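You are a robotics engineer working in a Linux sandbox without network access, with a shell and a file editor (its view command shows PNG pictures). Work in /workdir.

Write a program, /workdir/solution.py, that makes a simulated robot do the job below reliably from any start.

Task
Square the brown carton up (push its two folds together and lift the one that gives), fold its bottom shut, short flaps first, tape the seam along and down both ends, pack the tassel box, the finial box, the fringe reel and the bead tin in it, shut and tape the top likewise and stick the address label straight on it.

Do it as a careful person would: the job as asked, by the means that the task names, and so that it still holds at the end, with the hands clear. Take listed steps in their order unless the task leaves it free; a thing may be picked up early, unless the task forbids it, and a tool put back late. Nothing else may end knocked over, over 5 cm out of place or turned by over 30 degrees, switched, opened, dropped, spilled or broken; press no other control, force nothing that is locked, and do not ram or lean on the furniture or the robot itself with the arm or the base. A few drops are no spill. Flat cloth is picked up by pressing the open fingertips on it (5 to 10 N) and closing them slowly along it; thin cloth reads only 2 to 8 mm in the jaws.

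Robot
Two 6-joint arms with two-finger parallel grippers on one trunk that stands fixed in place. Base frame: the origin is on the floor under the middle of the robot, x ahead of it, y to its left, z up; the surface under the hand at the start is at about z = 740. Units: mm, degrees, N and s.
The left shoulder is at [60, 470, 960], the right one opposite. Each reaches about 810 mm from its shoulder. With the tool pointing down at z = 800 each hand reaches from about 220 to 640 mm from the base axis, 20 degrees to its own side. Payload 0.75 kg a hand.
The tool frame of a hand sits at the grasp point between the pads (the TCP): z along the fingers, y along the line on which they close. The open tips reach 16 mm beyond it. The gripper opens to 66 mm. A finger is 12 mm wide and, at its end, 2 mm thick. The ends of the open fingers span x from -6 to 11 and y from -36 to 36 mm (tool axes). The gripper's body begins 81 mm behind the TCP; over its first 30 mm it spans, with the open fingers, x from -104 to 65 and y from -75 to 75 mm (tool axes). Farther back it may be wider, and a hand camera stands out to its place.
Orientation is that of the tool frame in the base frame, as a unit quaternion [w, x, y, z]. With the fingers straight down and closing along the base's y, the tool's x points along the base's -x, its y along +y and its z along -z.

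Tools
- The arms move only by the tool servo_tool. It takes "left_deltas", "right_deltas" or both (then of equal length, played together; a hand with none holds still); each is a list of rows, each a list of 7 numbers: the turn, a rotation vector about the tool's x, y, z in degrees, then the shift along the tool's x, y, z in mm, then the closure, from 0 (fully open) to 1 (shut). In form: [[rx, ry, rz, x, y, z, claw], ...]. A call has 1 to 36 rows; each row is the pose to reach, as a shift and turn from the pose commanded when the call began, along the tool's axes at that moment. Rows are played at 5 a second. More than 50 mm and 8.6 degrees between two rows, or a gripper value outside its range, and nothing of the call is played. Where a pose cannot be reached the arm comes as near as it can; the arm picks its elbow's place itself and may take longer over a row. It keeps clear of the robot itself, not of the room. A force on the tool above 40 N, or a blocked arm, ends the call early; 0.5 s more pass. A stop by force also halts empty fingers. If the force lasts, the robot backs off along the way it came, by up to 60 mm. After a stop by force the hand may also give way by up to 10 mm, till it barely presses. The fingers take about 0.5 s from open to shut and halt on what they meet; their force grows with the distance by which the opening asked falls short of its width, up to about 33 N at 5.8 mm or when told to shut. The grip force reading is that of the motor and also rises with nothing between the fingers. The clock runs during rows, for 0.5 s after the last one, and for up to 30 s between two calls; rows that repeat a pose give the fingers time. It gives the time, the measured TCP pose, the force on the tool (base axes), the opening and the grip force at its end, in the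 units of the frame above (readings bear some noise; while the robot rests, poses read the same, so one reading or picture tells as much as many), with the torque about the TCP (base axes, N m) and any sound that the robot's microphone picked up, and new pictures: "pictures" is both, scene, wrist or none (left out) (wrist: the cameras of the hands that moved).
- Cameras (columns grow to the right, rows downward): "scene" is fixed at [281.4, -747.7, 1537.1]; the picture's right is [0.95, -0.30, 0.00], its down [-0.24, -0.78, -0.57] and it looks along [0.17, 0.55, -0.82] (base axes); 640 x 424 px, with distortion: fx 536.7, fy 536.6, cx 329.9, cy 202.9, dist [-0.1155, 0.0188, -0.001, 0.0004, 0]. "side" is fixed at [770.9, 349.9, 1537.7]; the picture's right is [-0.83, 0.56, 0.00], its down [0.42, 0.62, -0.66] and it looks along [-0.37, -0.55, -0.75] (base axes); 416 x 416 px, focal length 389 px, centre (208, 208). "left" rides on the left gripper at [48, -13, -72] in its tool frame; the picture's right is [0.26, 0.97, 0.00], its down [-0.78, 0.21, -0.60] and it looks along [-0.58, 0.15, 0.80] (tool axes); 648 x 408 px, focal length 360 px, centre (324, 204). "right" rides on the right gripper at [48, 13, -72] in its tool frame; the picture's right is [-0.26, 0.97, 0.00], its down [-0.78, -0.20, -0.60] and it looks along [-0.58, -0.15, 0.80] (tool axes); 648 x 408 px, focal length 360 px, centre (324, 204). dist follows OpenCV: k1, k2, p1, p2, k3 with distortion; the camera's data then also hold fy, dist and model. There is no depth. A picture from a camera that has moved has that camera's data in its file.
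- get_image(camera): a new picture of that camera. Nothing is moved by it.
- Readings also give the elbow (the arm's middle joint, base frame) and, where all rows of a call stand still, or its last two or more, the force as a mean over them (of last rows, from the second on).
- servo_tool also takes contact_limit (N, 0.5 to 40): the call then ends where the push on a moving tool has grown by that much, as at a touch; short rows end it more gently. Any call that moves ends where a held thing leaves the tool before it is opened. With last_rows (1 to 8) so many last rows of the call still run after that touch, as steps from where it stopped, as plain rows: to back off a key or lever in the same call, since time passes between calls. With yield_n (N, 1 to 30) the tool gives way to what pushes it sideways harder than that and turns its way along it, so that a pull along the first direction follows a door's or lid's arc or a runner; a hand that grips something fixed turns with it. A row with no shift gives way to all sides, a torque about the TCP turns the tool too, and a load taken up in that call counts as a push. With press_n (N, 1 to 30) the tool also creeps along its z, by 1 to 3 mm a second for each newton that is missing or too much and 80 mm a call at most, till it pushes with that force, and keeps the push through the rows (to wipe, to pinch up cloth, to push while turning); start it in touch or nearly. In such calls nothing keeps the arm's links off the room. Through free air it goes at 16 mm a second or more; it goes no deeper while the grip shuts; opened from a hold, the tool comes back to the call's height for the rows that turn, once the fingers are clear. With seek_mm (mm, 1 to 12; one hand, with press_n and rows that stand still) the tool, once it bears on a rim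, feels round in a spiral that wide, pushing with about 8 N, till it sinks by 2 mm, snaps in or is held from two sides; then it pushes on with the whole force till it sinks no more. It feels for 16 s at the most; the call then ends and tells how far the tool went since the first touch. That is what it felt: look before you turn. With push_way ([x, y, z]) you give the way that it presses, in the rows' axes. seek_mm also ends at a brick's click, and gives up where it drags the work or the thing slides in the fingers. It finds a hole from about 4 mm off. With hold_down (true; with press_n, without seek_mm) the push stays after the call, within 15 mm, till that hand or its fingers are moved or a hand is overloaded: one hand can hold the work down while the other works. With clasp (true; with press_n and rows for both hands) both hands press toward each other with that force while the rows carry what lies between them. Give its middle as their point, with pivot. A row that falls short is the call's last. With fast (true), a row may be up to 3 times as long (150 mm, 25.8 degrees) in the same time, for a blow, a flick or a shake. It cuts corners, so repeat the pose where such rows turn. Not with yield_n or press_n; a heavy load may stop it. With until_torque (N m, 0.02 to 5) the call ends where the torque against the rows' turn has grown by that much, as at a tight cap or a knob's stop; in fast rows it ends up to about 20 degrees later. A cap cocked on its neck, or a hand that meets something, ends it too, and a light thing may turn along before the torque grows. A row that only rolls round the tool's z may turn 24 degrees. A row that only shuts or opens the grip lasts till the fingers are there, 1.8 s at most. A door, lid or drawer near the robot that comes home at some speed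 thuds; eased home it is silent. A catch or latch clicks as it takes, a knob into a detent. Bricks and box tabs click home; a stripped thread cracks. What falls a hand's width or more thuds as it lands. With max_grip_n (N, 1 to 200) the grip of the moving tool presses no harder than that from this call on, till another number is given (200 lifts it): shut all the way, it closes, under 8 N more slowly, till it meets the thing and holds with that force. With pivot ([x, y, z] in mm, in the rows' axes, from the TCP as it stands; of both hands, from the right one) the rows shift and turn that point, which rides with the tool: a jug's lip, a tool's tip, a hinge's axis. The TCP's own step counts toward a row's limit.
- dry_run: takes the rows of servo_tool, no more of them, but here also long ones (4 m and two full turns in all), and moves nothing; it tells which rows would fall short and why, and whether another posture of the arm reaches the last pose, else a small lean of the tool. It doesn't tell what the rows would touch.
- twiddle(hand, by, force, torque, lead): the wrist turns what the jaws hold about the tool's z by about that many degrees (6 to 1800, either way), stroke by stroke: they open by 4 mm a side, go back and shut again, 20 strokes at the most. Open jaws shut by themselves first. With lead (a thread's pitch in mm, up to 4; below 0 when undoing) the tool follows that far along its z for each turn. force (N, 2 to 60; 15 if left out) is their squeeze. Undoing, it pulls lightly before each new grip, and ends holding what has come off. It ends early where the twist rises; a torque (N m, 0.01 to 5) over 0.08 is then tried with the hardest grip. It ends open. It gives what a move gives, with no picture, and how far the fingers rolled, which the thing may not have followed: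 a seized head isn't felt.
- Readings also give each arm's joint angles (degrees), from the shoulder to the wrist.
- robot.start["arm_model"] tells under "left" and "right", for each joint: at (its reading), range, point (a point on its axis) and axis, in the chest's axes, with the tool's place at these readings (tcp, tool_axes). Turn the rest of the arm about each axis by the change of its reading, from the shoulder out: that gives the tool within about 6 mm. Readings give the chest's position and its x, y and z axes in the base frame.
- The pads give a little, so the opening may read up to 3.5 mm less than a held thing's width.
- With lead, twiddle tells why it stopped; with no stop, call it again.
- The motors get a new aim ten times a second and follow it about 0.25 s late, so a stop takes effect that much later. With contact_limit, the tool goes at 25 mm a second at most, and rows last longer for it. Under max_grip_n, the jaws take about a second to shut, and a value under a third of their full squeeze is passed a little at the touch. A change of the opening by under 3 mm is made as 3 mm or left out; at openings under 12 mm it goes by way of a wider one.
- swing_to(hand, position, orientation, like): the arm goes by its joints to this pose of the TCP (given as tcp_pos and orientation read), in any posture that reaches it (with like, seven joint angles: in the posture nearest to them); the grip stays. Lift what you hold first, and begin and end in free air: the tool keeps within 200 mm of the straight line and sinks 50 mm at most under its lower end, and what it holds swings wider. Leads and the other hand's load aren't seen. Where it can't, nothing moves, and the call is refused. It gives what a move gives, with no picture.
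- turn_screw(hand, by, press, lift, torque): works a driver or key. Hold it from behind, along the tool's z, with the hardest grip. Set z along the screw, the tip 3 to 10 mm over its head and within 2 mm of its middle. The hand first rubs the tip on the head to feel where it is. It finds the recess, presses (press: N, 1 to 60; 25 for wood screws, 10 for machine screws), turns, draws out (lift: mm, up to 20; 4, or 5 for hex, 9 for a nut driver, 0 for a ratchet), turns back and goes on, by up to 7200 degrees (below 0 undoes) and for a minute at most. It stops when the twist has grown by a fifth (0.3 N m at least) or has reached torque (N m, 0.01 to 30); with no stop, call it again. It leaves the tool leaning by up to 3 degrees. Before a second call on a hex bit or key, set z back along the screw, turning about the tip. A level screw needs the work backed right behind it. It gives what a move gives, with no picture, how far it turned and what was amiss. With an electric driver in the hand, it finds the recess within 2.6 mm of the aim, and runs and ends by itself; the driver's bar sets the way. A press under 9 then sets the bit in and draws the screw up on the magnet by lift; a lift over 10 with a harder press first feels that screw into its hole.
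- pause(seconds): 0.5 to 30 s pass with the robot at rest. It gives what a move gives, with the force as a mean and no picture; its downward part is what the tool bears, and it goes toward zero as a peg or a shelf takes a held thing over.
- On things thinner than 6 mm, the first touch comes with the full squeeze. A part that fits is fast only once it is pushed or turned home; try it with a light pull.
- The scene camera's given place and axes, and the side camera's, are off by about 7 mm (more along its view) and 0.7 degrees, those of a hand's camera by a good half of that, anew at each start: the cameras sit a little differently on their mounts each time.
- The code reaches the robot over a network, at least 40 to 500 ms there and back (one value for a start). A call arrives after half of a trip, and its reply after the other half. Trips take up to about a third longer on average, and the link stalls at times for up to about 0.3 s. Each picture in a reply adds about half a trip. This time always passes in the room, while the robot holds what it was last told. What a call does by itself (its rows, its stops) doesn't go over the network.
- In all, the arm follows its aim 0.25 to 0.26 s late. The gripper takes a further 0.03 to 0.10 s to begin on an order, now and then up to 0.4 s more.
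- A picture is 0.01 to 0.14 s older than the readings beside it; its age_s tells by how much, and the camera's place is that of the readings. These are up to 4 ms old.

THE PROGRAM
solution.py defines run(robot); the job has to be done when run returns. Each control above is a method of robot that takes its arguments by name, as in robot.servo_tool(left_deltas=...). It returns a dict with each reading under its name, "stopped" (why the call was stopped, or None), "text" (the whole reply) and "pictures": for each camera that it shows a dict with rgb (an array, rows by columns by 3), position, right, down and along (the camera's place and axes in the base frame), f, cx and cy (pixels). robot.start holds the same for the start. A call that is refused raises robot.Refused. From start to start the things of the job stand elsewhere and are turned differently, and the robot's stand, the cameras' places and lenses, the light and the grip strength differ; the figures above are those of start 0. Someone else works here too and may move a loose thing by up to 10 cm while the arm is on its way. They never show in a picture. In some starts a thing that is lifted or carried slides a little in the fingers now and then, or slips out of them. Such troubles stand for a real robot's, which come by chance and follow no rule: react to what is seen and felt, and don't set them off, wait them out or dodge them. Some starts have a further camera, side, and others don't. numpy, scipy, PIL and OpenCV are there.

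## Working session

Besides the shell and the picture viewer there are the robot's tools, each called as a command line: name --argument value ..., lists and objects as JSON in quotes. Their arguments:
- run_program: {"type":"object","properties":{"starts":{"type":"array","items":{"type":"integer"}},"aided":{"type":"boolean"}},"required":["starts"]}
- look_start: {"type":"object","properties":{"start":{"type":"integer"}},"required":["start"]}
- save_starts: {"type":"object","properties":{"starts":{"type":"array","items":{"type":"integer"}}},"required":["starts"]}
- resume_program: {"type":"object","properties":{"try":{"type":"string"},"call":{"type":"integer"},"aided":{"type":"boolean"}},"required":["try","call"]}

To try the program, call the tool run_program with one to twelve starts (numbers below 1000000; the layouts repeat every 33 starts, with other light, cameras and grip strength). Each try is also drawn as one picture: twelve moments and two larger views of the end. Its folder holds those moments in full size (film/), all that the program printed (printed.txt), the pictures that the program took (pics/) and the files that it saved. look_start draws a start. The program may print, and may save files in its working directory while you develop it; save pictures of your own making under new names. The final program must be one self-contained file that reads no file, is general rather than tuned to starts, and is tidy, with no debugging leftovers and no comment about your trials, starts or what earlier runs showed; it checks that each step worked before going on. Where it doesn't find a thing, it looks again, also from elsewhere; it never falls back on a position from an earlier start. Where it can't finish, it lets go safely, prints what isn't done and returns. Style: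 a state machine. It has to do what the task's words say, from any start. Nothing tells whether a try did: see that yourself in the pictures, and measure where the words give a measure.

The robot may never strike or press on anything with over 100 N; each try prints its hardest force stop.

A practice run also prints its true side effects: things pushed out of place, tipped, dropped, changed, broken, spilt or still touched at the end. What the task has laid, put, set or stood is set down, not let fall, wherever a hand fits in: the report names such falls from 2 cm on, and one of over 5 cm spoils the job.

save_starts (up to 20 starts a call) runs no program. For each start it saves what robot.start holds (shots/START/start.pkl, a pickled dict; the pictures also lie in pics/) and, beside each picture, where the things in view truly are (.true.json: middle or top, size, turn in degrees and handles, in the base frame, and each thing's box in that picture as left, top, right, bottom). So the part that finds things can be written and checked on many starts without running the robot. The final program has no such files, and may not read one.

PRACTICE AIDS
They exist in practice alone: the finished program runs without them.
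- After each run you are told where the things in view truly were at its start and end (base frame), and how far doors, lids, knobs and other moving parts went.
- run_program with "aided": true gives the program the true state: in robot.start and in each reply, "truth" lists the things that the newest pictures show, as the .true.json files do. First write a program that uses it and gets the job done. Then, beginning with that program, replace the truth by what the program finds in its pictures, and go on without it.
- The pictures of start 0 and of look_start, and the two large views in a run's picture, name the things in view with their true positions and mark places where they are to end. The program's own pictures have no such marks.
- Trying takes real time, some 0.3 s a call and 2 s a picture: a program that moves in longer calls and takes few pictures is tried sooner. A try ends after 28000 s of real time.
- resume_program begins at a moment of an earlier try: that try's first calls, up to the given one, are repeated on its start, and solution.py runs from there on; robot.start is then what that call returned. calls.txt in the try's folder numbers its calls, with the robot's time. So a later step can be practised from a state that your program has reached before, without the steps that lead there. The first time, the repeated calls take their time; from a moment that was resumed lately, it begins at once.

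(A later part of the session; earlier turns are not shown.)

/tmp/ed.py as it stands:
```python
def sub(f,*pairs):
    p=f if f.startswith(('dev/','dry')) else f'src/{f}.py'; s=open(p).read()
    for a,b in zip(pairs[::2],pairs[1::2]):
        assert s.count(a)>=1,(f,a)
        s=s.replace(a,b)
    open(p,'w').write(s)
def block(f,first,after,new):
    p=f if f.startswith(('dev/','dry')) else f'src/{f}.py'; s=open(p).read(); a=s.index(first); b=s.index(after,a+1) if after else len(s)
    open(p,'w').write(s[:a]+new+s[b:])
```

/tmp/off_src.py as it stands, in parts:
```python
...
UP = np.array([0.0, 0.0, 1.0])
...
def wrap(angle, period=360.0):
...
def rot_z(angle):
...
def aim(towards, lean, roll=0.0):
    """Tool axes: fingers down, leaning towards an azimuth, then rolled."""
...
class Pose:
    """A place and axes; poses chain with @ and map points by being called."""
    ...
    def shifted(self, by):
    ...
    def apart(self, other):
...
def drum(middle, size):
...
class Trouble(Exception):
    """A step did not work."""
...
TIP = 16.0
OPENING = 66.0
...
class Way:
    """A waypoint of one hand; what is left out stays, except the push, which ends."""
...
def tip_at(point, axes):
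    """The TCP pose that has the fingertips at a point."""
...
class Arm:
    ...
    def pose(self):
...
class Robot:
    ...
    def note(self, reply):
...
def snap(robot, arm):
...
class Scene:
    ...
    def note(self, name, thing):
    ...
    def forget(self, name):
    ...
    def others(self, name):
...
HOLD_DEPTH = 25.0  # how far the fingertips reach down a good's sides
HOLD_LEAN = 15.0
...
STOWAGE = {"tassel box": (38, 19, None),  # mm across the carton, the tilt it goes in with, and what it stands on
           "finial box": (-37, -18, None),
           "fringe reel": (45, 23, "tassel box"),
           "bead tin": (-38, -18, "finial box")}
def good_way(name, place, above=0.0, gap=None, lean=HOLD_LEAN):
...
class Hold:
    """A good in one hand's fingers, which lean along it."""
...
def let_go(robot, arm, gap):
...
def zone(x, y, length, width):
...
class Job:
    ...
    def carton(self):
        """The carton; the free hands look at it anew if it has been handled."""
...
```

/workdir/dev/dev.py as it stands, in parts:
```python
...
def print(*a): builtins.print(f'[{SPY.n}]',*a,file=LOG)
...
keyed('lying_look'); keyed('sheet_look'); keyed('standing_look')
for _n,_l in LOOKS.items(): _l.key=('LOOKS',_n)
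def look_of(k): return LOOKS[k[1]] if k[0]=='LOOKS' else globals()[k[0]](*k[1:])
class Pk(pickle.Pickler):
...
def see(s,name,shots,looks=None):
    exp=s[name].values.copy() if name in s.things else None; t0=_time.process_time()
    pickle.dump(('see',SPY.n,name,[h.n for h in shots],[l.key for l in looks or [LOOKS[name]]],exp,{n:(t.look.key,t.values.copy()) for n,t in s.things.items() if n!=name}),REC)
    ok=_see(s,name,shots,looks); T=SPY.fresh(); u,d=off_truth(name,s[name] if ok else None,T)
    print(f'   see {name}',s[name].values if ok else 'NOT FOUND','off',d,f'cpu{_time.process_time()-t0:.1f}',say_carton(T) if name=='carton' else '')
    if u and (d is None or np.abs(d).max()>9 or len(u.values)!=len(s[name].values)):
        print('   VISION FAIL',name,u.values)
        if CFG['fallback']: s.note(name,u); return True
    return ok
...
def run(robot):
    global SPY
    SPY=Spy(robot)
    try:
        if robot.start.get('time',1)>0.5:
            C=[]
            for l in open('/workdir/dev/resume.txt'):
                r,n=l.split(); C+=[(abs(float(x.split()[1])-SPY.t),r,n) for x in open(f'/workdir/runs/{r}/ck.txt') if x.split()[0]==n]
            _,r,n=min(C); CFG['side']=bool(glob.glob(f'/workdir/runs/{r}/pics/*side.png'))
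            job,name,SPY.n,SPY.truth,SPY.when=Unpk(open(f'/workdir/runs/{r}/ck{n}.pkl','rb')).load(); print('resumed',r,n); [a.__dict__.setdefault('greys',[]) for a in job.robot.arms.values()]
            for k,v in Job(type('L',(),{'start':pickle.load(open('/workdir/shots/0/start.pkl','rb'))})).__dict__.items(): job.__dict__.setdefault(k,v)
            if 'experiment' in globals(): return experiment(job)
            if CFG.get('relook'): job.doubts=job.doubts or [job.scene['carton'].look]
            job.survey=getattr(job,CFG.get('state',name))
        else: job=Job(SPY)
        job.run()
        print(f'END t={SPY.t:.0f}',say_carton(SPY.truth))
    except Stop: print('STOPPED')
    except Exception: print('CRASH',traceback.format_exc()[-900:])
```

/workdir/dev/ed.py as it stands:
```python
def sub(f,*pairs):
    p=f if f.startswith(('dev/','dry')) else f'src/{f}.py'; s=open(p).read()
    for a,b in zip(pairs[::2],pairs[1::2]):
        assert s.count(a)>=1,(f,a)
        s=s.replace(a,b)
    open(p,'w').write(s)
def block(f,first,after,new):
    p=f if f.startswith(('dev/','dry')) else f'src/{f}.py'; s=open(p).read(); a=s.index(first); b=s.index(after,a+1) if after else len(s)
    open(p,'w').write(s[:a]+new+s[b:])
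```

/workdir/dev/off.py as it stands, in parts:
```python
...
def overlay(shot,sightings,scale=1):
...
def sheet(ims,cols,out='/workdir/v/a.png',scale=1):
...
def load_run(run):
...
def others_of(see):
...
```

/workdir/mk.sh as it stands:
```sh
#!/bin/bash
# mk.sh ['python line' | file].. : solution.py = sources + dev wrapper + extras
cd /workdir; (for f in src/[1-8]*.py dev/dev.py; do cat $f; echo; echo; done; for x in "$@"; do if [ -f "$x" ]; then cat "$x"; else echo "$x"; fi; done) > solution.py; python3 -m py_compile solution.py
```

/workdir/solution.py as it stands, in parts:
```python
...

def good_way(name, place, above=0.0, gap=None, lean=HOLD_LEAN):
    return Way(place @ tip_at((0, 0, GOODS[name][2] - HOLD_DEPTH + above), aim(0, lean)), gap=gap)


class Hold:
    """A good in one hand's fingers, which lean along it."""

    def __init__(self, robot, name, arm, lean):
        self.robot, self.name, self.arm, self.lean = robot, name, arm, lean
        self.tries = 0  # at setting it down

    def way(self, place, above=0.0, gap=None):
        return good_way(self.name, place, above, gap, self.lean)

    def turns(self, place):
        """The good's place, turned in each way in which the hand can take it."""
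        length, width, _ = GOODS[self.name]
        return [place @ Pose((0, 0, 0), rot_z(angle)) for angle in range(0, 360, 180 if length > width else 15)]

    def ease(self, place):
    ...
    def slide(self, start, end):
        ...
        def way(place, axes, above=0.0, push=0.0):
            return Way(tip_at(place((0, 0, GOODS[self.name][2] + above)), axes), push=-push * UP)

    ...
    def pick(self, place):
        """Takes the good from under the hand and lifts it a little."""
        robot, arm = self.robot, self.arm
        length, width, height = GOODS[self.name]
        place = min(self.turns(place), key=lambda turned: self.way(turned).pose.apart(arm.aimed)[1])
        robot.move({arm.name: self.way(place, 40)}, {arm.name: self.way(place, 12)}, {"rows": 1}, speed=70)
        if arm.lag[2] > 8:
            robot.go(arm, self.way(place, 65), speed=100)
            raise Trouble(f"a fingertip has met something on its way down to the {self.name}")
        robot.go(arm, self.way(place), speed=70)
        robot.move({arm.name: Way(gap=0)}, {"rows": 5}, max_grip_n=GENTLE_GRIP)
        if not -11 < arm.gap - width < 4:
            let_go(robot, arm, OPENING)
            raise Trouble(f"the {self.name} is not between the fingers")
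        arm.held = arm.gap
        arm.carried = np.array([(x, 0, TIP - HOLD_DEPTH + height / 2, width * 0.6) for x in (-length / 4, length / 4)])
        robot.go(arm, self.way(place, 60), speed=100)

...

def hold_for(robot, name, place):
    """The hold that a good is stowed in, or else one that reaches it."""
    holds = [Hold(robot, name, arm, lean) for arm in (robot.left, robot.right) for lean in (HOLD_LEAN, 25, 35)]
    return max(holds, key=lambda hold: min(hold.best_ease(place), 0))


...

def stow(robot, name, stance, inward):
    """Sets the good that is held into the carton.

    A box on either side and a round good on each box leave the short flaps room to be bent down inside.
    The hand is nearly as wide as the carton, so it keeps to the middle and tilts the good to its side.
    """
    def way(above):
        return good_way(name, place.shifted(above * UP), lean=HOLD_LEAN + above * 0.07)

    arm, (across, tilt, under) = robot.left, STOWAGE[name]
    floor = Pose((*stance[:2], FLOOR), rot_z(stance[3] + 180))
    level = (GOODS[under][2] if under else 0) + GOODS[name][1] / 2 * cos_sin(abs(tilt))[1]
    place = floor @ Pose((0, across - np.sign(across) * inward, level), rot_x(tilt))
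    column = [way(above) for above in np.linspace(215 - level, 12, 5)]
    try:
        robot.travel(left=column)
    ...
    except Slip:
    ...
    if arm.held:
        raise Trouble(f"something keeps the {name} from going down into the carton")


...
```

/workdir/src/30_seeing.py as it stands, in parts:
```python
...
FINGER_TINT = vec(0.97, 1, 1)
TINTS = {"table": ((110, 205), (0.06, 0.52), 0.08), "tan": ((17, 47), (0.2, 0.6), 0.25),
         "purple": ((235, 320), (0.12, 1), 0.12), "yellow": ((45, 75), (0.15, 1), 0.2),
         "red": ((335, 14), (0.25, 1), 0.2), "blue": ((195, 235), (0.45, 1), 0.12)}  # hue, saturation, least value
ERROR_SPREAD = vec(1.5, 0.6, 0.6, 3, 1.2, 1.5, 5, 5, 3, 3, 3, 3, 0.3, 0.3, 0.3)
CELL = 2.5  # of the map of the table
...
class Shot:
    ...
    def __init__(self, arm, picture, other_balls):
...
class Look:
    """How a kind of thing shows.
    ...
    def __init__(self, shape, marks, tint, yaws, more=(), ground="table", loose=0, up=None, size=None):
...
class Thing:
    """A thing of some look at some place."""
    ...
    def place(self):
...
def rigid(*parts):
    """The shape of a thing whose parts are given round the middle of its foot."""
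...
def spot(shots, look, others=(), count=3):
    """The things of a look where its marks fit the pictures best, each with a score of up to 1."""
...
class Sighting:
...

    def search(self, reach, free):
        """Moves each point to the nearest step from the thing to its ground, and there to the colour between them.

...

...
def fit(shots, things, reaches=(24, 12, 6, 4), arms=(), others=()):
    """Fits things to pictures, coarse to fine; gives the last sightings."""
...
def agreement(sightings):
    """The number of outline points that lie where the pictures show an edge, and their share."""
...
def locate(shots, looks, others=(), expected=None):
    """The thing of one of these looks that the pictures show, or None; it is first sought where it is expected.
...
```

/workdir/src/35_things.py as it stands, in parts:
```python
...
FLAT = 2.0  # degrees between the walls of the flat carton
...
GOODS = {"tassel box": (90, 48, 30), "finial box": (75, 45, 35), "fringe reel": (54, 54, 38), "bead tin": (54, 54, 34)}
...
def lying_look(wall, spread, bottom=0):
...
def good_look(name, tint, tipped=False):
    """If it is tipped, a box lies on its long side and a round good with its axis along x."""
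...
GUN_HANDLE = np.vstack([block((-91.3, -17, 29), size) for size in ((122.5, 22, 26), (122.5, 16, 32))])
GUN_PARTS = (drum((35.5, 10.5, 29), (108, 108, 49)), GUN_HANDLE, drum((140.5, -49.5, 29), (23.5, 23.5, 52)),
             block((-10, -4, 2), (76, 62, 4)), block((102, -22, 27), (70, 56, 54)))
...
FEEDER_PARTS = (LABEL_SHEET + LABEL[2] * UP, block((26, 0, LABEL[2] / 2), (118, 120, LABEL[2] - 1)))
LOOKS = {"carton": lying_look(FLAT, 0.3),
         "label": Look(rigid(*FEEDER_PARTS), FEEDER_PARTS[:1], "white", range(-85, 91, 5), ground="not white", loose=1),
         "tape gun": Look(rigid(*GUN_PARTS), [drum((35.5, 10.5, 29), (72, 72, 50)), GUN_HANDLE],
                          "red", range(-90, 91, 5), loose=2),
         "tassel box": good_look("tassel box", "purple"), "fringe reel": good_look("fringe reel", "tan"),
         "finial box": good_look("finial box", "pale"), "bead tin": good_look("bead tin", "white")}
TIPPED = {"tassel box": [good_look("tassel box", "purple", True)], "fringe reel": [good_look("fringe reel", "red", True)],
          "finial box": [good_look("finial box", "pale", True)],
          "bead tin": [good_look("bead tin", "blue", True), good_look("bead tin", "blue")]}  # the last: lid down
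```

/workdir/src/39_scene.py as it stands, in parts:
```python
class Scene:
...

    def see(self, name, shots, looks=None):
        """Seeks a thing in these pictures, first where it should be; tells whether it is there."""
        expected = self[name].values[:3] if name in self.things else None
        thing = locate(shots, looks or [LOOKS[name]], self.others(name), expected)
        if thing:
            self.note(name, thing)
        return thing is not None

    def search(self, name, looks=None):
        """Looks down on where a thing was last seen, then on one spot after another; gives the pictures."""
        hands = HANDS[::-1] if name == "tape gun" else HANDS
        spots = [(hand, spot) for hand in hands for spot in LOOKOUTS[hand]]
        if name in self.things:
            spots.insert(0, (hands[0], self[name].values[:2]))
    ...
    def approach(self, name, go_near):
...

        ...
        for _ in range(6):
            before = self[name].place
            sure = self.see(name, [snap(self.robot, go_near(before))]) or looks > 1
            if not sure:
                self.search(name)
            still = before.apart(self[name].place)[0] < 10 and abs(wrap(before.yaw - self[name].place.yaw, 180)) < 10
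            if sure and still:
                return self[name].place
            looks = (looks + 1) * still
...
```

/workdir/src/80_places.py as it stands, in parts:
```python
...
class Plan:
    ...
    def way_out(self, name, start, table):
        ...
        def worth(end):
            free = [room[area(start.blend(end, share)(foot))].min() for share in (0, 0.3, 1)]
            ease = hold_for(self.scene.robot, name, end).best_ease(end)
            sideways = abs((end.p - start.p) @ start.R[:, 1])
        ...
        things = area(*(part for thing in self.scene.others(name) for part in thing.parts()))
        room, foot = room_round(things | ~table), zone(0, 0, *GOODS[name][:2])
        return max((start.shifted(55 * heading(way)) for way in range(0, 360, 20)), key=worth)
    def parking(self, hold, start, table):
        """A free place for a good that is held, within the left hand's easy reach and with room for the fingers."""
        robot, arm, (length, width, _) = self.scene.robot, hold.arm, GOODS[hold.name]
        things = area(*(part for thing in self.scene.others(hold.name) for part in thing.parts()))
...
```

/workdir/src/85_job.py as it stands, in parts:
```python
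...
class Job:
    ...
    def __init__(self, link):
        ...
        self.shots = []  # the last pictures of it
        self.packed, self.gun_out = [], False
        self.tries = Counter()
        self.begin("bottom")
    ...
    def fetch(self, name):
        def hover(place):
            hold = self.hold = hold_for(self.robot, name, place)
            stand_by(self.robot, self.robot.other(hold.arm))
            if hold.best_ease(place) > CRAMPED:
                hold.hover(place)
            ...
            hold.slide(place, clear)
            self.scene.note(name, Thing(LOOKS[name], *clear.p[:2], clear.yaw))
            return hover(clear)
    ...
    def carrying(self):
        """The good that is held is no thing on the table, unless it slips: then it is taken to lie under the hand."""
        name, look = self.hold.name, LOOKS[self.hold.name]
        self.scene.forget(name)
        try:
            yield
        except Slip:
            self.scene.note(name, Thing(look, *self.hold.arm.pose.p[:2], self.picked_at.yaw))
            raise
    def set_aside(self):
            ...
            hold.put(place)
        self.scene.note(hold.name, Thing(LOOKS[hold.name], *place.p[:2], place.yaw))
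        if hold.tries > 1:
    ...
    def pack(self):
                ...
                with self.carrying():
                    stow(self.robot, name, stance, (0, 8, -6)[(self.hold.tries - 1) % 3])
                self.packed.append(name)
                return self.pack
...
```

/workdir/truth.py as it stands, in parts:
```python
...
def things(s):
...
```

```bash
cd /workdir && cat > /tmp/t1.py <<'P'
exec(open('/workdir/dev/off.py').read())
S,sees=load_run('089_start148')
ims=[]
for see in sees:
    if see[2]!='fringe reel' or see[1]<44: continue
    shots=[S[n] for n in see[3]]
    o=others_of(see)
    t=locate(shots,TIPPED['fringe reel'],o,see[5][:3])
    sp=spot(shots,TIPPED['fringe reel'][0],o)
    print(see[1],see[3],see[5],t and t.values,[(round(s,2),x.values) for s,x in sp[:2]])
    if t:
        sg=fit(shots,[t],(4,),others=o); print('   ',agreement(sg)); ims.append(overlay(shots[0],sg))
    if see[1]>60: break
sheet(ims[:4],2)
P
python3 /tmp/t1.py; grep -i reel runs/089_start148/printed.txt | head
```

```text
46 [46] [426.3  43.2  -0. ] None [(0.17, array([397.5,   5. , 100. ])), (0.06, array([365.,  20.,  70.]))]
48 [48] [426.3  43.2  -0. ] [394.1 -13.7  66.8] [(0.6, array([390. ,  -7.5,  50. ])), (0.11, array([362.5,  15. ,  50. ]))]
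    (18, np.float64(1.0))
50 [50] [426.3  43.2  -0. ] None [(0.01, array([402.5,  22.5,  40. ])), (0.0, array([440. ,   7.5, 140. ]))]
52 [52] [426.3  43.2  -0. ] None [(0.0, array([ 130., -880.,    0.])), (0.0, array([ 130., -880.,    0.]))]
54 [54] [426.3  43.2  -0. ] [394.8 -14.   65.1] [(0.61, array([385. ,  -7.5,  50. ])), (0.1, array([360. ,  17.5,  50. ]))]
    (17, np.float64(1.0))
56 [56] [426.3  43.2  -0. ] [395.4 -13.7  66.1] [(0.57, array([392.5,  -5. ,  60. ])), (0.1, array([357.5,   0. ,  90. ]))]
    (16, np.float64(0.8888888888888888))
58 [58] [426.3  43.2  -0. ] [393.3 -14.9  64.8] [(0.62, array([385., -10.,  50.])), (0.13, array([360.,  15.,  50.]))]
    (18, np.float64(0.9473684210526315))
60 [60] [426.3  43.2  -0. ] None [(0.0, array([ 130., -880.,    0.])), (0.0, array([ 130., -880.,    0.]))]
62 [62] [426.3  43.2  -0. ] None [(0.0, array([ 130., -880.,    0.])), (0.0, array([ 130., -880.,    0.]))]
```

View /workdir/v/a.png

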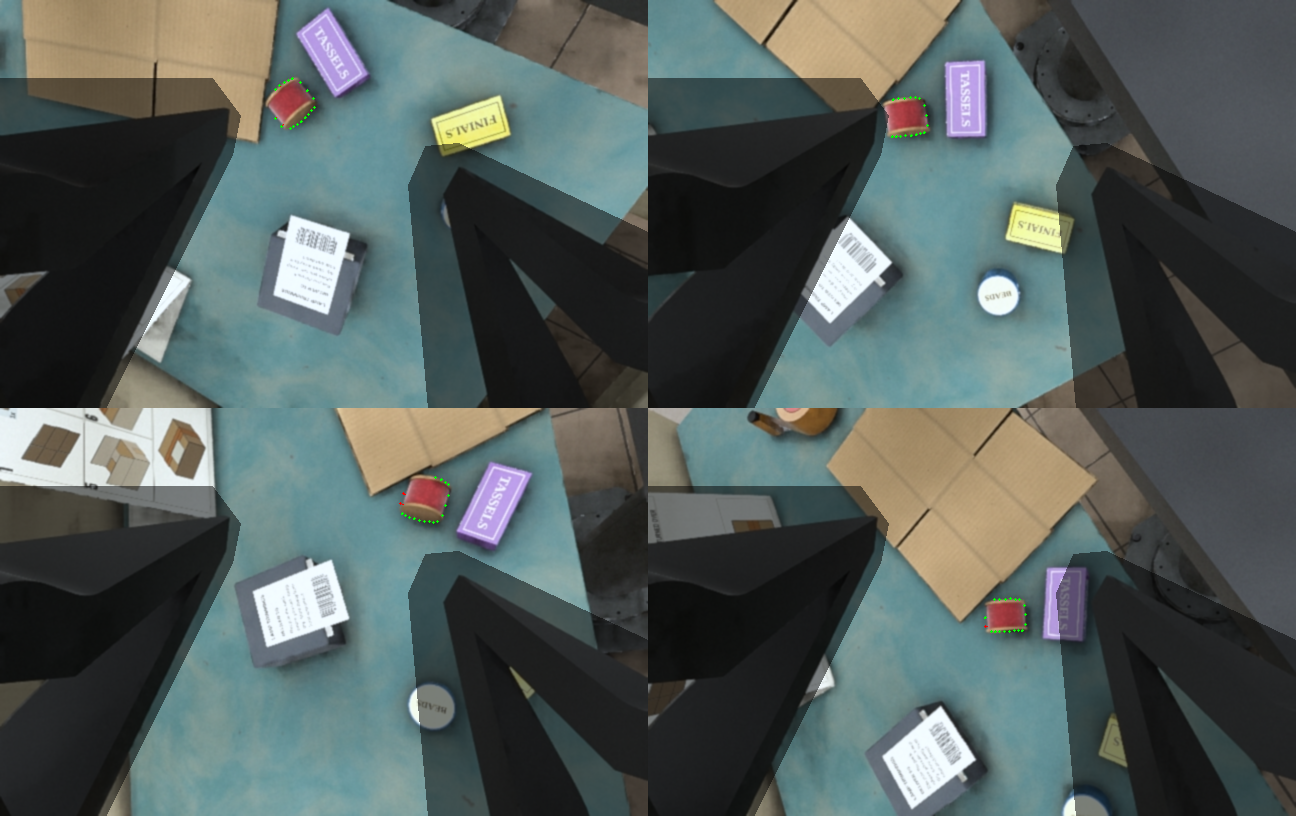

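```bash
cd /workdir && cat > /tmp/t2.py <<'P'
exec(open('/workdir/dev/off.py').read())
import re as _re
S,sees=load_run('089_start148')
for see in sees:
    if see[2]=='fringe reel' and see[1] in (46,48,54,56,58):
        shots=[S[n] for n in see[3]]; o=others_of(see)
        for look in (LOOKS['fringe reel'],TIPPED['fringe reel'][0]):
            t=Thing(look,394,-14,66); print(see[1],agreement(fit(shots,[t],(30,15,8,4),others=o)),t.values,end=' | ')
        print()
for run in sorted(p.split('/')[-1] for g in sys.argv[1:] for p in glob.glob('/workdir/runs/'+g)):
    L=[l for l in open(f'/workdir/runs/{run}/log.txt') if _re.match(r'\[\d+\]    see ',l)]
    todo=[i for i,l in enumerate(L) if 'NOT FOUND' in l and 'carton' not in l and 'gun' not in l and 'label' not in l]
    if not todo or run=='089_start148': continue
    S,sees=load_run(run)
    for i in todo:
        see=sees[i]
        t=locate([S[n] for n in see[3]],TIPPED[see[2]],others_of(see),None if see[5] is None else see[5][:3])
        nxt=next((l for l in L[i+1:] if 'see '+see[2] in l and 'NOT' not in l),'')
        print(run,see[1],see[2],t and (t.values,t.look.size,t.look.tint),'| next',nxt[:60].strip(),flush=True)
P
timeout 560 python3 /tmp/t2.py '08[2457]_*' '089_*' '079_*' '081_*'
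```

```text
46 (7, np.float64(0.6363636363636364)) [394.1 -21.1  66. ] | 46 (14, np.float64(0.875)) [394.5 -13.   64.9] | 
48 (11, np.float64(0.6470588235294118)) [395.  -21.1  66. ] | 48 (18, np.float64(1.0)) [394.1 -13.7  67.2] | 
54 (10, np.float64(0.6666666666666666)) [397.2 -18.4  66. ] | 54 (17, np.float64(1.0)) [394.8 -14.   65.1] | 
56 (11, np.float64(0.6111111111111112)) [395.  -19.9  66. ] | 56 (16, np.float64(0.8888888888888888)) [395.4 -13.7  66. ] | 
58 (9, np.float64(0.5294117647058824)) [395.3 -23.9  66. ] | 58 (18, np.float64(0.9473684210526315)) [393.3 -14.9  64.9] | 
079_start95 230 finial box None | next [232]    see finial box [284.8 118.2 138.8] off None cpu0.6
081_start66 275 finial box None | next [277]    see finial box [306.8 276.6 132.4] off None cpu0.6
081_start71 56 finial box None | next [58]    see finial box [354.1 200.4 -45.5] off None cpu0.0
081_start71 88 finial box None | next [94]    see finial box [353.5 199.9 134.7] off None cpu0.0
081_start71 90 finial box None | next [94]    see finial box [353.5 199.9 134.7] off None cpu0.0
081_start71 92 finial box None | next [94]    see finial box [353.5 199.9 134.7] off None cpu0.0
081_start71 232 finial box None | next [268]    see finial box [357.7 128.5 136.4] off None cpu0.6
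081_start71 234 finial box None | next [268]    see finial box [357.7 128.5 136.4] off None cpu0.6
081_start71 236 finial box None | next [268]    see finial box [357.7 128.5 136.4] off None cpu0.6
081_start71 238 finial box None | next [268]    see finial box [357.7 128.5 136.4] off None cpu0.6
081_start71 240 finial box None | next [268]    see finial box [357.7 128.5 136.4] off None cpu0.6
081_start71 242 finial box None | next [268]    see finial box [357.7 128.5 136.4] off None cpu0.6
081_start71 244 finial box None | next [268]    see finial box [357.7 128.5 136.4] off None cpu0.6
081_start71 246 finial box None | next [268]    see finial box [357.7 128.5 136.4] off None cpu0.6
081_start71 248 finial box None | next [268]    see finial box [357.7 128.5 136.4] off None cpu0.6
081_start71 250 finial box None | next [268]    see finial box [357.7 128.5 136.4] off None cpu0.6
081_start71 252 finial box None | next [268]    see finial box [357.7 128.5 136.4] off None cpu0.6
081_start71 260 finial box None | next [268]    see finial box [357.7 128.5 136.4] off None cpu0.6
081_start71 262 finial box None | next [268]    see finial box [357.7 128.5 136.4] off None cpu0.6
081_start71 264 finial box None | next [268]    see finial box [357.7 128.5 136.4] off None cpu0.6
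081_start71 266 finial box None | next [268]    see finial box [357.7 128.5 136.4] off None cpu0.6
081_start75 48 tassel box None | next [50]    see tassel box [352.  -14.4 142.2] off None cpu0.6
082_start96 219 fringe reel None | next [221]    see fringe reel [458.6 375.9  -0. ] off None cpu0.1
084_start104 36 finial box None | next [38]    see finial box [363.9  90.8  27.7] off None cpu0.6
084_start99 46 fringe reel None | next [48]    see fringe reel [354.4 -48.5   0. ] off None cpu0.1
087_start135 66 finial box None | next [68]    see finial box [395.2  -2.1  71.4] off None cpu0.7
```

```bash
cd /workdir && python3 - <<'P'
exec(open('dev/ed.py').read())
block('35_things','TIPPED = ',None,'''TIPPED = {"tassel box": [good_look("tassel box", "purple", True)],
          "finial box": [good_look("finial box", "pale", True)],
          "fringe reel": [good_look("fringe reel", "red", True)],
          "bead tin": [good_look("bead tin", "blue", True), good_look("bead tin", "blue")]}  # or with its lid down
''')
sub('30_seeing','''TINTS = {"table": ((110, 205), (0.06, 0.52), 0.08), "tan": ((17, 47), (0.2, 0.6), 0.25),
         "purple": ((235, 320), (0.12, 1), 0.12), "yellow": ((45, 75), (0.15, 1), 0.2),
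         "red": ((335, 14), (0.25, 1), 0.2), "blue": ((195, 235), (0.45, 1), 0.12)}  # hue, saturation, least value
''','''TINTS = {"table": ((110, 205), (0.06, 0.52), 0.08),  # hue, saturation, least value
         "tan": ((17, 47), (0.2, 0.6), 0.25), "yellow": ((45, 75), (0.15, 1), 0.2), "red": ((335, 14), (0.25, 1), 0.2),
         "purple": ((235, 320), (0.12, 1), 0.12), "blue": ((195, 235), (0.45, 1), 0.12)}
''')
block('39_scene','    def see(','    def search(','''    def see(self, name, shots, looks=None):
        """Seeks a thing in these pictures, first where and as it should be; tells whether it is there."""
        known = self.things.get(name)
        expected, usual = (known.values[:3], known.look) if known else (None, LOOKS[name])
        thing = locate(shots, looks or [usual], self.others(name), expected)
        if not thing and name in TIPPED:
            looks = [look for look in (LOOKS[name], *TIPPED[name]) if look is not usual]
            thing = locate(shots, looks, self.others(name), expected)
        if thing:
            self.note(name, thing)
        return thing is not None

''')
sub('39_scene','''            before = self[name].place
            sure = self.see(name, [snap(self.robot, go_near(before))]) or looks > 1
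            if not sure:
                self.search(name)
            still = before.apart(self[name].place)[0] < 10 and abs(wrap(before.yaw - self[name].place.yaw, 180)) < 10
''','''            before = self[name]
            sure = self.see(name, [snap(self.robot, go_near(before.place))]) or looks > 1
            if not sure:
                self.search(name)
            *shift, turned = self[name].values[:3] - before.values[:3]
            still = np.hypot(*shift) < 10 and abs(wrap(turned, 180)) < 10 and self[name].look is before.look
''')
sub('60_goods','''def good_way(name, place, above=0.0, gap=None, lean=HOLD_LEAN):
    return Way(place @ tip_at((0, 0, GOODS[name][2] - HOLD_DEPTH + above), aim(0, lean)), gap=gap)


''','',
'''    def __init__(self, robot, name, arm, lean):
        self.robot, self.name, self.arm, self.lean = robot, name, arm, lean
        self.tries = 0  # at setting it down

    def way(self, place, above=0.0, gap=None):
        return good_way(self.name, place, above, gap, self.lean)
''','''    def __init__(self, scene, name, arm, lean):
        self.robot, self.name, self.look, self.arm, self.lean = scene.robot, name, scene[name].look, arm, lean
        self.level = min(self.look.size[2] - HOLD_DEPTH, self.look.size[2] / 2 - 6)  # of the fingertips over its foot
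        self.tries = 0  # at setting it down

    def way(self, place, above=0.0, gap=None, more_lean=0.0):
        return Way(place @ tip_at((0, 0, self.level + above), aim(0, self.lean + more_lean)), gap=gap)

    def thing_at(self, place):
        return Thing(self.look, *place.p[:2], place.yaw)
''',
'''        length, width, _ = GOODS[self.name]
        return [place @ Pose((0, 0, 0), rot_z(angle)) for angle in range(0, 360, 180 if length > width else 15)]
''','''        length, width, _ = self.look.size
        return [place @ Pose((0, 0, 0), rot_z(angle)) for angle in range(0, 360, 15 if length == width else 180)]
''',
'GOODS[self.name][2] + above)), axes)','self.look.size[2] + above)), axes)',
'''        """Takes the good from under the hand and lifts it a little."""
        robot, arm = self.robot, self.arm
        length, width, height = GOODS[self.name]
''','''        """Takes the good from under the hand and lifts it a little; its width tells whether it is tipped."""
        robot, arm = self.robot, self.arm
''',
'''        if not -11 < arm.gap - width < 4:
            let_go(robot, arm, OPENING)
            raise Trouble(f"the {self.name} is not between the fingers")
        arm.held = arm.gap
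        arm.carried = np.array([(x, 0, TIP - HOLD_DEPTH + height / 2, width * 0.6) for x in (-length / 4, length / 4)])
''','''        looks = [look for look in (self.look, *TIPPED[self.name]) if -11 < arm.gap - look.size[1] < 4]
        if not looks:
            let_go(robot, arm, OPENING)
            raise Trouble(f"the {self.name} is not between the fingers")
        self.look, arm.held, (length, width, height) = looks[0], arm.gap, looks[0].size
        arm.carried = np.array([(x, 0, TIP + self.level - height / 2, width * 0.6) for x in (-length / 4, length / 4)])
''',
'''def hold_for(robot, name, place):
    """The hold that a good is stowed in, or else one that reaches it."""
    holds = [Hold(robot, name, arm, lean) for arm in (robot.left, robot.right) for lean in (HOLD_LEAN, 25, 35)]
''','''def hold_for(scene, name, place):
    """The hold that a good is stowed in, or else one that reaches it."""
    holds = [Hold(scene, name, arm, lean) for arm in scene.robot.arms.values() for lean in (HOLD_LEAN, 25, 35)]
''',
'''def stow(robot, name, stance, inward):
    """Sets the good that is held into the carton.
''','''def stow(hold, stance, heights, inward):
    """Sets the good that is held into the carton, given the heights of those that are in it.
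''',
'''        return good_way(name, place.shifted(above * UP), lean=HOLD_LEAN + above * 0.07)

    arm, (across, tilt, under) = robot.left, STOWAGE[name]
''','''        return hold.way(place.shifted(above * UP), more_lean=above * 0.07)

    robot, arm, (across, tilt, under) = hold.robot, hold.arm, STOWAGE[hold.name]
''',
'(GOODS[under][2] if under else 0) + GOODS[name][1] / 2','heights.get(under, 0) + hold.look.size[1] / 2',
'keeps the {name} from','keeps the {hold.name} from')
sub('80_places','hold_for(self.scene.robot, name, end)','hold_for(self.scene, name, end)',
'zone(0, 0, *GOODS[name][:2])','zone(0, 0, *self.scene[name].look.size[:2])',
'hold.arm, GOODS[hold.name]','hold.arm, hold.look.size')
sub('85_job','hold_for(self.robot, name, place)','hold_for(self.scene, name, place)',
'self.scene.note(name, Thing(LOOKS[name], *clear.p[:2], clear.yaw))','self.scene.note(name, hold.thing_at(clear))',
'''        name, look = self.hold.name, LOOKS[self.hold.name]
        self.scene.forget(name)
''','''        hold = self.hold
        self.scene.forget(hold.name)
''',
'self.scene.note(name, Thing(look, *self.hold.arm.pose.p[:2], self.picked_at.yaw))','self.scene.note(hold.name, hold.thing_at(Pose(hold.arm.pose.p, self.picked_at.R)))',
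'Thing(LOOKS[hold.name], *place.p[:2], place.yaw)','hold.thing_at(place)',
'''        self.packed, self.gun_out = [], False
''','''        self.packed = {}  # the height of each good in the carton
        self.gun_out = False
''',
'stow(self.robot, name, stance, (0, 8, -6)','stow(self.hold, stance, self.packed, (0, 8, -6)',
'self.packed.append(name)','self.packed[name] = self.hold.look.size[2]')
P
grep -n "good_way\|hold_for\|Hold(\|GOODS\[" src/*.py dry.py dev/*.py | grep -v "^dev/x" | head -30; grep -n "\.see(\|\.search(" src/*.py; awk 'length>120' src/*.py; cat dry.py | head -80
```

```text
src/35_things.py:68:    length, width, height = GOODS[name]
src/35_things.py:70:    size = ((length, height, width) if box else (height, width, length)) if tipped else GOODS[name]
src/35_things.py:71:    part = (block if box else drum)((0, 0, 0), GOODS[name]) @ (rot_x if box else rot_y)(90 * tipped) + size[2] / 2 * UP
src/60_goods.py:105:def hold_for(scene, name, place):
src/60_goods.py:107:    holds = [Hold(scene, name, arm, lean) for arm in scene.robot.arms.values() for lean in (HOLD_LEAN, 25, 35)]
src/80_places.py:113:            ease = hold_for(self.scene, name, end).best_ease(end)
src/85_job.py:140:            hold = self.hold = hold_for(self.scene, name, place)
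dry.py:32:            if fn=='pick': d.grip=GOODS[nm][1]
dev/t8.py:22:h=Hold(r,'tassel box',left,25); print(h.arm.name,h.lean,h.ease(h.best_turn(place)),h.best_turn(place).yaw)
src/30_seeing.py:190:        self.search(reach, free)
src/39_scene.py:43:                if self.see(name, shots, looks):
src/39_scene.py:54:            if not (shots and self.see(name, shots)):
src/39_scene.py:55:                self.search(name)
src/39_scene.py:63:            self.search(name)
src/39_scene.py:67:            sure = self.see(name, [snap(self.robot, go_near(before.place))]) or looks > 1
src/39_scene.py:69:                self.search(name)
src/85_job.py:98:            if not self.scene.see("carton", self.shots, self.doubts):
src/85_job.py:99:                self.shots = self.scene.search("carton", self.doubts)
src/85_job.py:121:        self.scene.see("carton", self.shots, [self.standing(shut)])
src/85_job.py:218:                scene.search(name)
src/85_job.py:357:            fits = self.scene.see("carton", self.shots, [look])
src/85_job.py:364:            self.scene.see("carton", self.shots, [max(looks, key=lambda look: min(tape_seen(look), 0.5))])
# dry.py [starts..] : the whole job offline, kinematic, with the truth for vision; prints the least clearances of each step
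import sys
exec(open('/workdir/dev/off.py').read()); exec(open('/workdir/dev/col.py').read())
from truth import things
TABLES=pickle.load(open('/workdir/dev/tables.pkl','rb'))
LAY=pickle.load(open('/workdir/dev/layouts.pkl','rb')); TABLES.update({s:v[1] for s,v in LAY.items()})
def layout(s):
    if s in LAY: return dict(LAY[s][0])
    T=things(s)
    for f in sorted(glob.glob(f'/workdir/runs/*_start{s}/survey.pkl'))[-1:]: T={**T,**pickle.load(open(f,'rb'))[1]}
    for f in sorted(glob.glob(f'/workdir/runs/*_start{s}/truth0.pkl'))[-1:]: T={**T,**pickle.load(open(f,'rb'))}
    L={n:vec(*T[t]['centre'][:2],wrap(T[t]['yaw']+{'carton':180,'label':90}.get(n,0))) for n,t in TN.items() if t in T}
    L.setdefault('carton',vec(L['label'][0]-100,L['label'][1]-250,90))
    L.setdefault('tape gun',vec(*on_table(*L['carton'])((-400,-30,0))[:2],5))
    return L
_sample=sample; SAMPLE=lambda im,*a,**k:np.ones(3) if im is None else _sample(im,*a,**k)
LIMIT=3; VERBOSE='-v' in sys.argv
def dry(s):
    g=globals(); L=layout(s); job=Job(FakeLink(s)); r=job.robot; d=Dry(r); g['D']=d; d.scene=job.scene; out=[]
    g['snap']=lambda *a:type('S',(),{'shows':lambda *a:True,'tinted':lambda *a:None,'project':lambda *a:None})(); g['is_shut']=lambda *a:True; g['tape_share']=lambda *a:1; g['locate']=lambda sh,l,o,e:Thing(l[0],*e); g['sample']=SAMPLE; g['print']=lambda *a:0 if 'is done' in a[0] else __builtins__.print(*a)
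    g['feel_handle']=lambda *a:0
    g['calibrate']=lambda *a:{n:Thing(LOOKS[n],*v) for n,v in L.items()}
    def table(*a):
        if s in TABLES: return TABLES[s]
        P=np.array(list(L.values())); x=max(185,min(290,P[1:,0].min()-45)); return (MAP[...,0]>x)&(MAP[...,1]<max(P[:,1].max()+130,300))
    g['table_in']=table
    job.scene.see=lambda name,shots,looks=None:(looks and job.scene.note(name,Thing(looks[0],*job.scene[name].values[:3]))) or True
    def watch(fn,skip=(),grip=None):
        meth=fn in('hover','pick','put'); f=ORIG.setdefault(fn,getattr(Hold,fn) if meth else g[fn])
        def w(*a,**k):
            old=d.skip; nm=a[0].name if meth else a[1] if fn=='stow' else ''; d.skip=set(skip)|{nm}
            if fn=='pick': d.grip=GOODS[nm][1]
            if fn=='take_gun': d.grip=22
            f0=len(d.frames)
            try: res=f(*a,**k)
            finally:
                t=d.take(LIMIT); d.skip=old
                if t or VERBOSE: out.append(f'{fn} {nm[:4]}@{f0}-{len(d.frames)} {t}')
            if fn=='take_gun': d.gun=GUN_GRIP
            if fn=='tape_seam': res=True
            if fn in('put','stow','return_gun'): d.grip=None
            if fn=='put': parks.append((nm[:4],a[0].arm.name[0],int(a[0].lean),*a[1].p[:2].round().astype(int).tolist()))
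            if fn=='drag_carton': parks.append(('drag',*np.round(res).astype(int).tolist()))
            return res
        setattr(Hold,fn,w) if meth else g.__setitem__(fn,w)
    parks=[]; SWINGS=r.swing
    def sw(arm,q):
        if arm.held and q[4]*arm.goal[4]<0: out.append(f'FLIP with load {arm.held:.1f} {arm.goal.round()} {q.round()}')
        SWINGS(arm,q)
    r.swing=sw
    for fn in ('look_from','show_label','hover','pick','put','hover_over_gun','return_gun'): watch(fn)
    for fn in ('drag_carton','start_folds','square_carton','turn_carton','slide_carton','fold_short_flaps','fold_long_flaps','tape_seam','stow','stick_label'): watch(fn,['carton'])
    watch('take_gun',['tape gun']); watch('take_label',['label'])
    job.recover=lambda:(_ for _ in ()).throw(SystemExit)
    t0=time.time()
    try: job.run()
    except SystemExit: pass
    p=job.plan
    print(f'#{s} {"" if d.rows>2500 else "INCOMPLETE"} {d.rows/5:.0f}s {d.calls}c cpu{time.time()-t0:.0f} open',p.opening.round(),'E',p.closing[:2],'turn',p.turning[:2],parks)
    for o in out: print('     ',o)
    sys.stdout.flush(); return job,d
ORIG={}
if __name__=='__main__':
    A=sys.argv[1:]; idx=[int(a[1:]) for a in A if a[0]=='@']
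    for s in [int(a) for a in A if a.isdigit()]: job,d=dry(s)
    if idx: draw([d.frames[i] for i in idx])
```

```bash
cd /workdir && python3 - <<'P'
exec(open('dev/ed.py').read())
block('35_things','LOOKS = {"carton"',None,'''GOOD_LOOKS = {name: [good_look(name, top), good_look(name, side, tipped=True)]
              for name, top, side in (("tassel box", "purple", "purple"), ("fringe reel", "tan", "red"),
                                      ("finial box", "pale", "pale"), ("bead tin", "white", "blue"))}
GOOD_LOOKS["bead tin"].append(good_look("bead tin", "blue"))  # with its lid down
LOOKS = {"carton": lying_look(FLAT, 0.3),
         "label": Look(rigid(*FEEDER_PARTS), FEEDER_PARTS[:1], "white", range(-85, 91, 5), ground="not white", loose=1),
         "tape gun": Look(rigid(*GUN_PARTS), [drum((35.5, 10.5, 29), (72, 72, 50)), GUN_HANDLE],
                          "red", range(-90, 91, 5), loose=2),
         **{name: looks[0] for name, looks in GOOD_LOOKS.items()}}
''')
sub('39_scene','''        if not thing and name in TIPPED:
            looks = [look for look in (LOOKS[name], *TIPPED[name]) if look is not usual]
            thing = locate(shots, looks, self.others(name), expected)
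''','''        if not thing and name in GOODS:
            thing = locate(shots, [look for look in GOOD_LOOKS[name] if look is not usual], self.others(name), expected)
''')
sub('60_goods','(self.look, *TIPPED[self.name])','(self.look, *GOOD_LOOKS[self.name])')
s=open('dev/dev.py').read()
s=s.replace("for _n,_l in LOOKS.items(): _l.key=('LOOKS',_n)\n","for _n,_L in GOOD_LOOKS.items():\n    for _i,_l in enumerate(_L): _l.key=('GL',_n,_i)\nfor _n,_l in LOOKS.items(): _l.key=('LOOKS',_n)\n")
old="def look_of(k): return LOOKS[k[1]] if k[0]=='LOOKS' else globals()[k[0]](*k[1:])"
new="def look_of(k): return LOOKS[k[1]] if k[0]=='LOOKS' else GOOD_LOOKS[k[1]][k[2]] if k[0]=='GL' else globals()[k[0]](*k[1:])"
s=s.replace(old,new)
s=s.replace("print(f'   see {name}',s[name].values if ok else 'NOT FOUND','off',d,","print(f'   see {name}',s[name].values if ok else 'NOT FOUND','off',d,'TIPPED'*(ok and s[name].look.key[0]=='GL'),")
s=s.replace("            if 'experiment' in globals()","            if isinstance(job.packed,list): job.packed={n:GOODS[n][2] for n in job.packed}\n            if job.hold and not hasattr(job.hold,'look'): h=job.hold; h.look=LOOKS[h.name]; h.level=GOODS[h.name][2]-25\n            if 'experiment' in globals()")
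open('dev/dev.py','w').write(s)
s=open('dev/off.py').read(); open('dev/off.py','w').write(s.replace(old,new))
s=open('dry.py').read(); open('dry.py','w').write(s.replace("nm=a[0].name if meth else a[1] if fn=='stow' else ''","nm=a[0].name if meth or fn=='stow' else ''"))
P
awk 'length>120' src/*.py; cat ev.sh; python3 dry.py 3 11; echo "089_start148 44" > dev/resume.txt; ./mk.sh "CFG['peek']=False"
```

```text
#!/bin/bash
# ev.sh glob : the unusual lines of each run's log
for d in runs/$1; do echo "-- ${d##*/} $(grep -c '' $d/ck.txt) states; $(grep -o 'END t=[0-9]*\|CRASH\|LIMIT\|STOPPED' $d/log.txt)"; grep '^\[' $d/log.txt | grep -v "== \|see [a-z ]*\[\|is_shut True\|feel_handle\|calibrated\|show_label.*True\|fold_short_flaps True\|'heard\|tape_seam True\|tape_share \(1.0\|0.[0-3]\)\|job is done\|END t=\|CRASH" | cut -c1-${2:-170} | head -${3:-14}; done
#3  715s 262c cpu21 open [ 384. -195.  107.] E [ 382. -152.] turn [ 388. -150.] [('tass', 'l', 15, 395, 198), ('frin', 'l', 15, 300, 242), ('bead', 'l', 15, 485, 240), ('fini', 'l', 15, 418, 298)]
      slide_carton @132-134 l.cam/label:2
#11  734s 266c cpu23 open [ 370. -180.   96.] E [ 382. -152.] turn [ 388. -150.] [('bead', 'l', 15, 462, 130), ('tass', 'l', 15, 465, 220), ('frin', 'l', 15, 570, 252), ('drag', 370, -180, 96)]
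```

resume_program --try "089_start148" --call 44

```text
start 148: the program ran to its end; ended at 864 s after 328 calls; force stops 0; side effects: none; picture: runs/091_start148/film.png
truly, at the start (base frame, mm): brown carton middle [361.0, -197.0, 742.0], turned -76.0 degrees; tassel box middle [317.0, 7.0, 755.0], turned 57.0 degrees; brown carton inside top [318.0, -208.0, 828.0], turned -76.0 degrees; finial box middle [318.0, 140.0, 757.0], turned -17.0 degrees; fringe reel middle [426.0, 39.0, 759.0], turned -143.0 degrees; bead tin middle [419.0, 237.0, 757.0], turned -19.0 degrees; address label middle [559.0, 98.0, 815.0], turned -79.0 degrees; brown carton left wall middle [353.0, -163.0, 749.0], turned to 2.0 degrees (shut 90.0, open 0.0); label feeder middle [584.0, 103.0, 777.0], turned -79.0 degrees; brown carton left bottom flap middle [265.0, -185.0, 749.0], turned to 0.0 degrees (shut 90.0, open 0.0); brown carton front bottom flap middle [270.0, -220.0, 742.0], turned to 0.0 degrees (shut 90.0, open 0.0); brown carton left top flap middle [440.0, -141.0, 749.0], turned to 0.0 degrees (shut 90.0, open 0.0); brown carton front top flap middle [452.0, -175.0, 742.0], turned to 0.0 degrees (shut 90.0, open 0.0); brown carton back wall middle [402.0, -362.0, 752.0], turned to 178.0 degrees (shut 90.0, open 0.0); brown carton back bottom flap middle [311.0, -385.0, 752.0], turned to 0.0 degrees (shut 90.0, open 0.0); brown carton back top flap middle [493.0, -339.0, 752.0], turned to 0.0 degrees (shut 90.0, open 0.0)
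truly, at the end (base frame, mm): brown carton middle [454.0, -99.0, 792.0], turned -44.0 degrees; tassel box middle [424.0, -132.0, 762.0], turned 130.0 degrees; brown carton inside top [394.0, -161.0, 748.0], turned -44.0 degrees; finial box middle [368.0, -186.0, 763.0], turned -47.0 degrees; fringe reel middle [432.0, -128.0, 804.0], turned -140.0 degrees; bead tin middle [363.0, -187.0, 797.0], turned -21.0 degrees; address label middle [413.0, -123.0, 845.0], turned -134.0 degrees; brown carton right top flap middle [450.0, -214.0, 839.0], turned to 90.0 degrees (shut 90.0, open 0.0); brown carton back top flap middle [361.0, -190.0, 843.0], turned to 90.3 degrees (shut 90.0, open 0.0); brown carton back wall middle [331.0, -221.0, 792.0], turned to 88.6 degrees (shut 90.0, open 0.0); brown carton right wall middle [480.0, -244.0, 792.0], turned to 91.4 degrees (shut 90.0, open 0.0); red tape gun middle [504.0, -592.0, 769.0], turned 8.0 degrees; brown carton front top flap middle [424.0, -130.0, 843.0], turned to 90.3 degrees (shut 90.0, open 0.0); brown carton right bottom flap middle [450.0, -214.0, 745.0], turned to 89.7 degrees (shut 90.0, open 0.0); brown carton left top flap middle [335.0, -106.0, 838.0], turned to 91.5 degrees (shut 90.0, open 0.0); brown carton back bottom flap middle [361.0, -190.0, 742.0], turned to 90.0 degrees (shut 90.0, open 0.0)
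truly, parts that move: brown carton left wall turns from 90 (shut) to 0 (open) degrees: 2 at the start, 2 to 135 on the way, 91.4 at the end; brown carton left bottom flap turns from 90 (shut) to 0 (open) degrees: 0 at the start, 0 to 167.6 on the way, 89.7 at the end; brown carton front bottom flap turns from 90 (shut) to 0 (open) degrees: 0 at the start, 0 to 90.3 on the way, 90 at the end; brown carton left top flap turns from 90 (shut) to 0 (open) degrees: 0 at the start, 0 to 167.6 on the way, 91.5 at the end; brown carton front top flap turns from 90 (shut) to 0 (open) degrees: 0 at the start, 0 to 90.3 on the way, 90.3 at the end; brown carton back wall turns from 90 (shut) to 0 (open) degrees: 178 at the start, 45 to 178 on the way, 88.6 at the end; brown carton back bottom flap turns from 90 (shut) to 0 (open) degrees: 0 at the start, 0 to 90.3 on the way, 90 at the end; brown carton back top flap turns from 90 (shut) to 0 (open) degrees: 0 at the start, -3.1 to 90.3 on the way, 90.3 at the end
```

```bash
cd /workdir; ./ev.sh '091_*'; grep "reel" runs/091_start148/log.txt | cut -c1-150
```

```text
-- 091_start148 32 states; END t=864
[44] resumed 089_start148 44
[46]    see fringe reel NOT FOUND off None  cpu0.6 
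[50]    see fringe reel NOT FOUND off None  cpu0.6 
[204]    see carton NOT FOUND off None  cpu0.8 ? None
[46]    see fringe reel NOT FOUND off None  cpu0.6 
[48]    see fringe reel [394.  -13.6  67.3] off None TIPPED cpu0.6 
[50]    see fringe reel NOT FOUND off None  cpu0.6 
[52]    see fringe reel [393.7 -12.8  66.1] off None TIPPED cpu0.0 
[54]    see fringe reel [394.5 -13.2  65.2] off None TIPPED cpu0.5 
[78]    see fringe reel [445.8 161.7 -46.1] off None TIPPED cpu0.0 
[88]    see fringe reel [446.1 162.  -45.2] off None TIPPED cpu0.0 
[239]    see fringe reel [444.8 161.3 -45.7] off None TIPPED cpu0.0 
```

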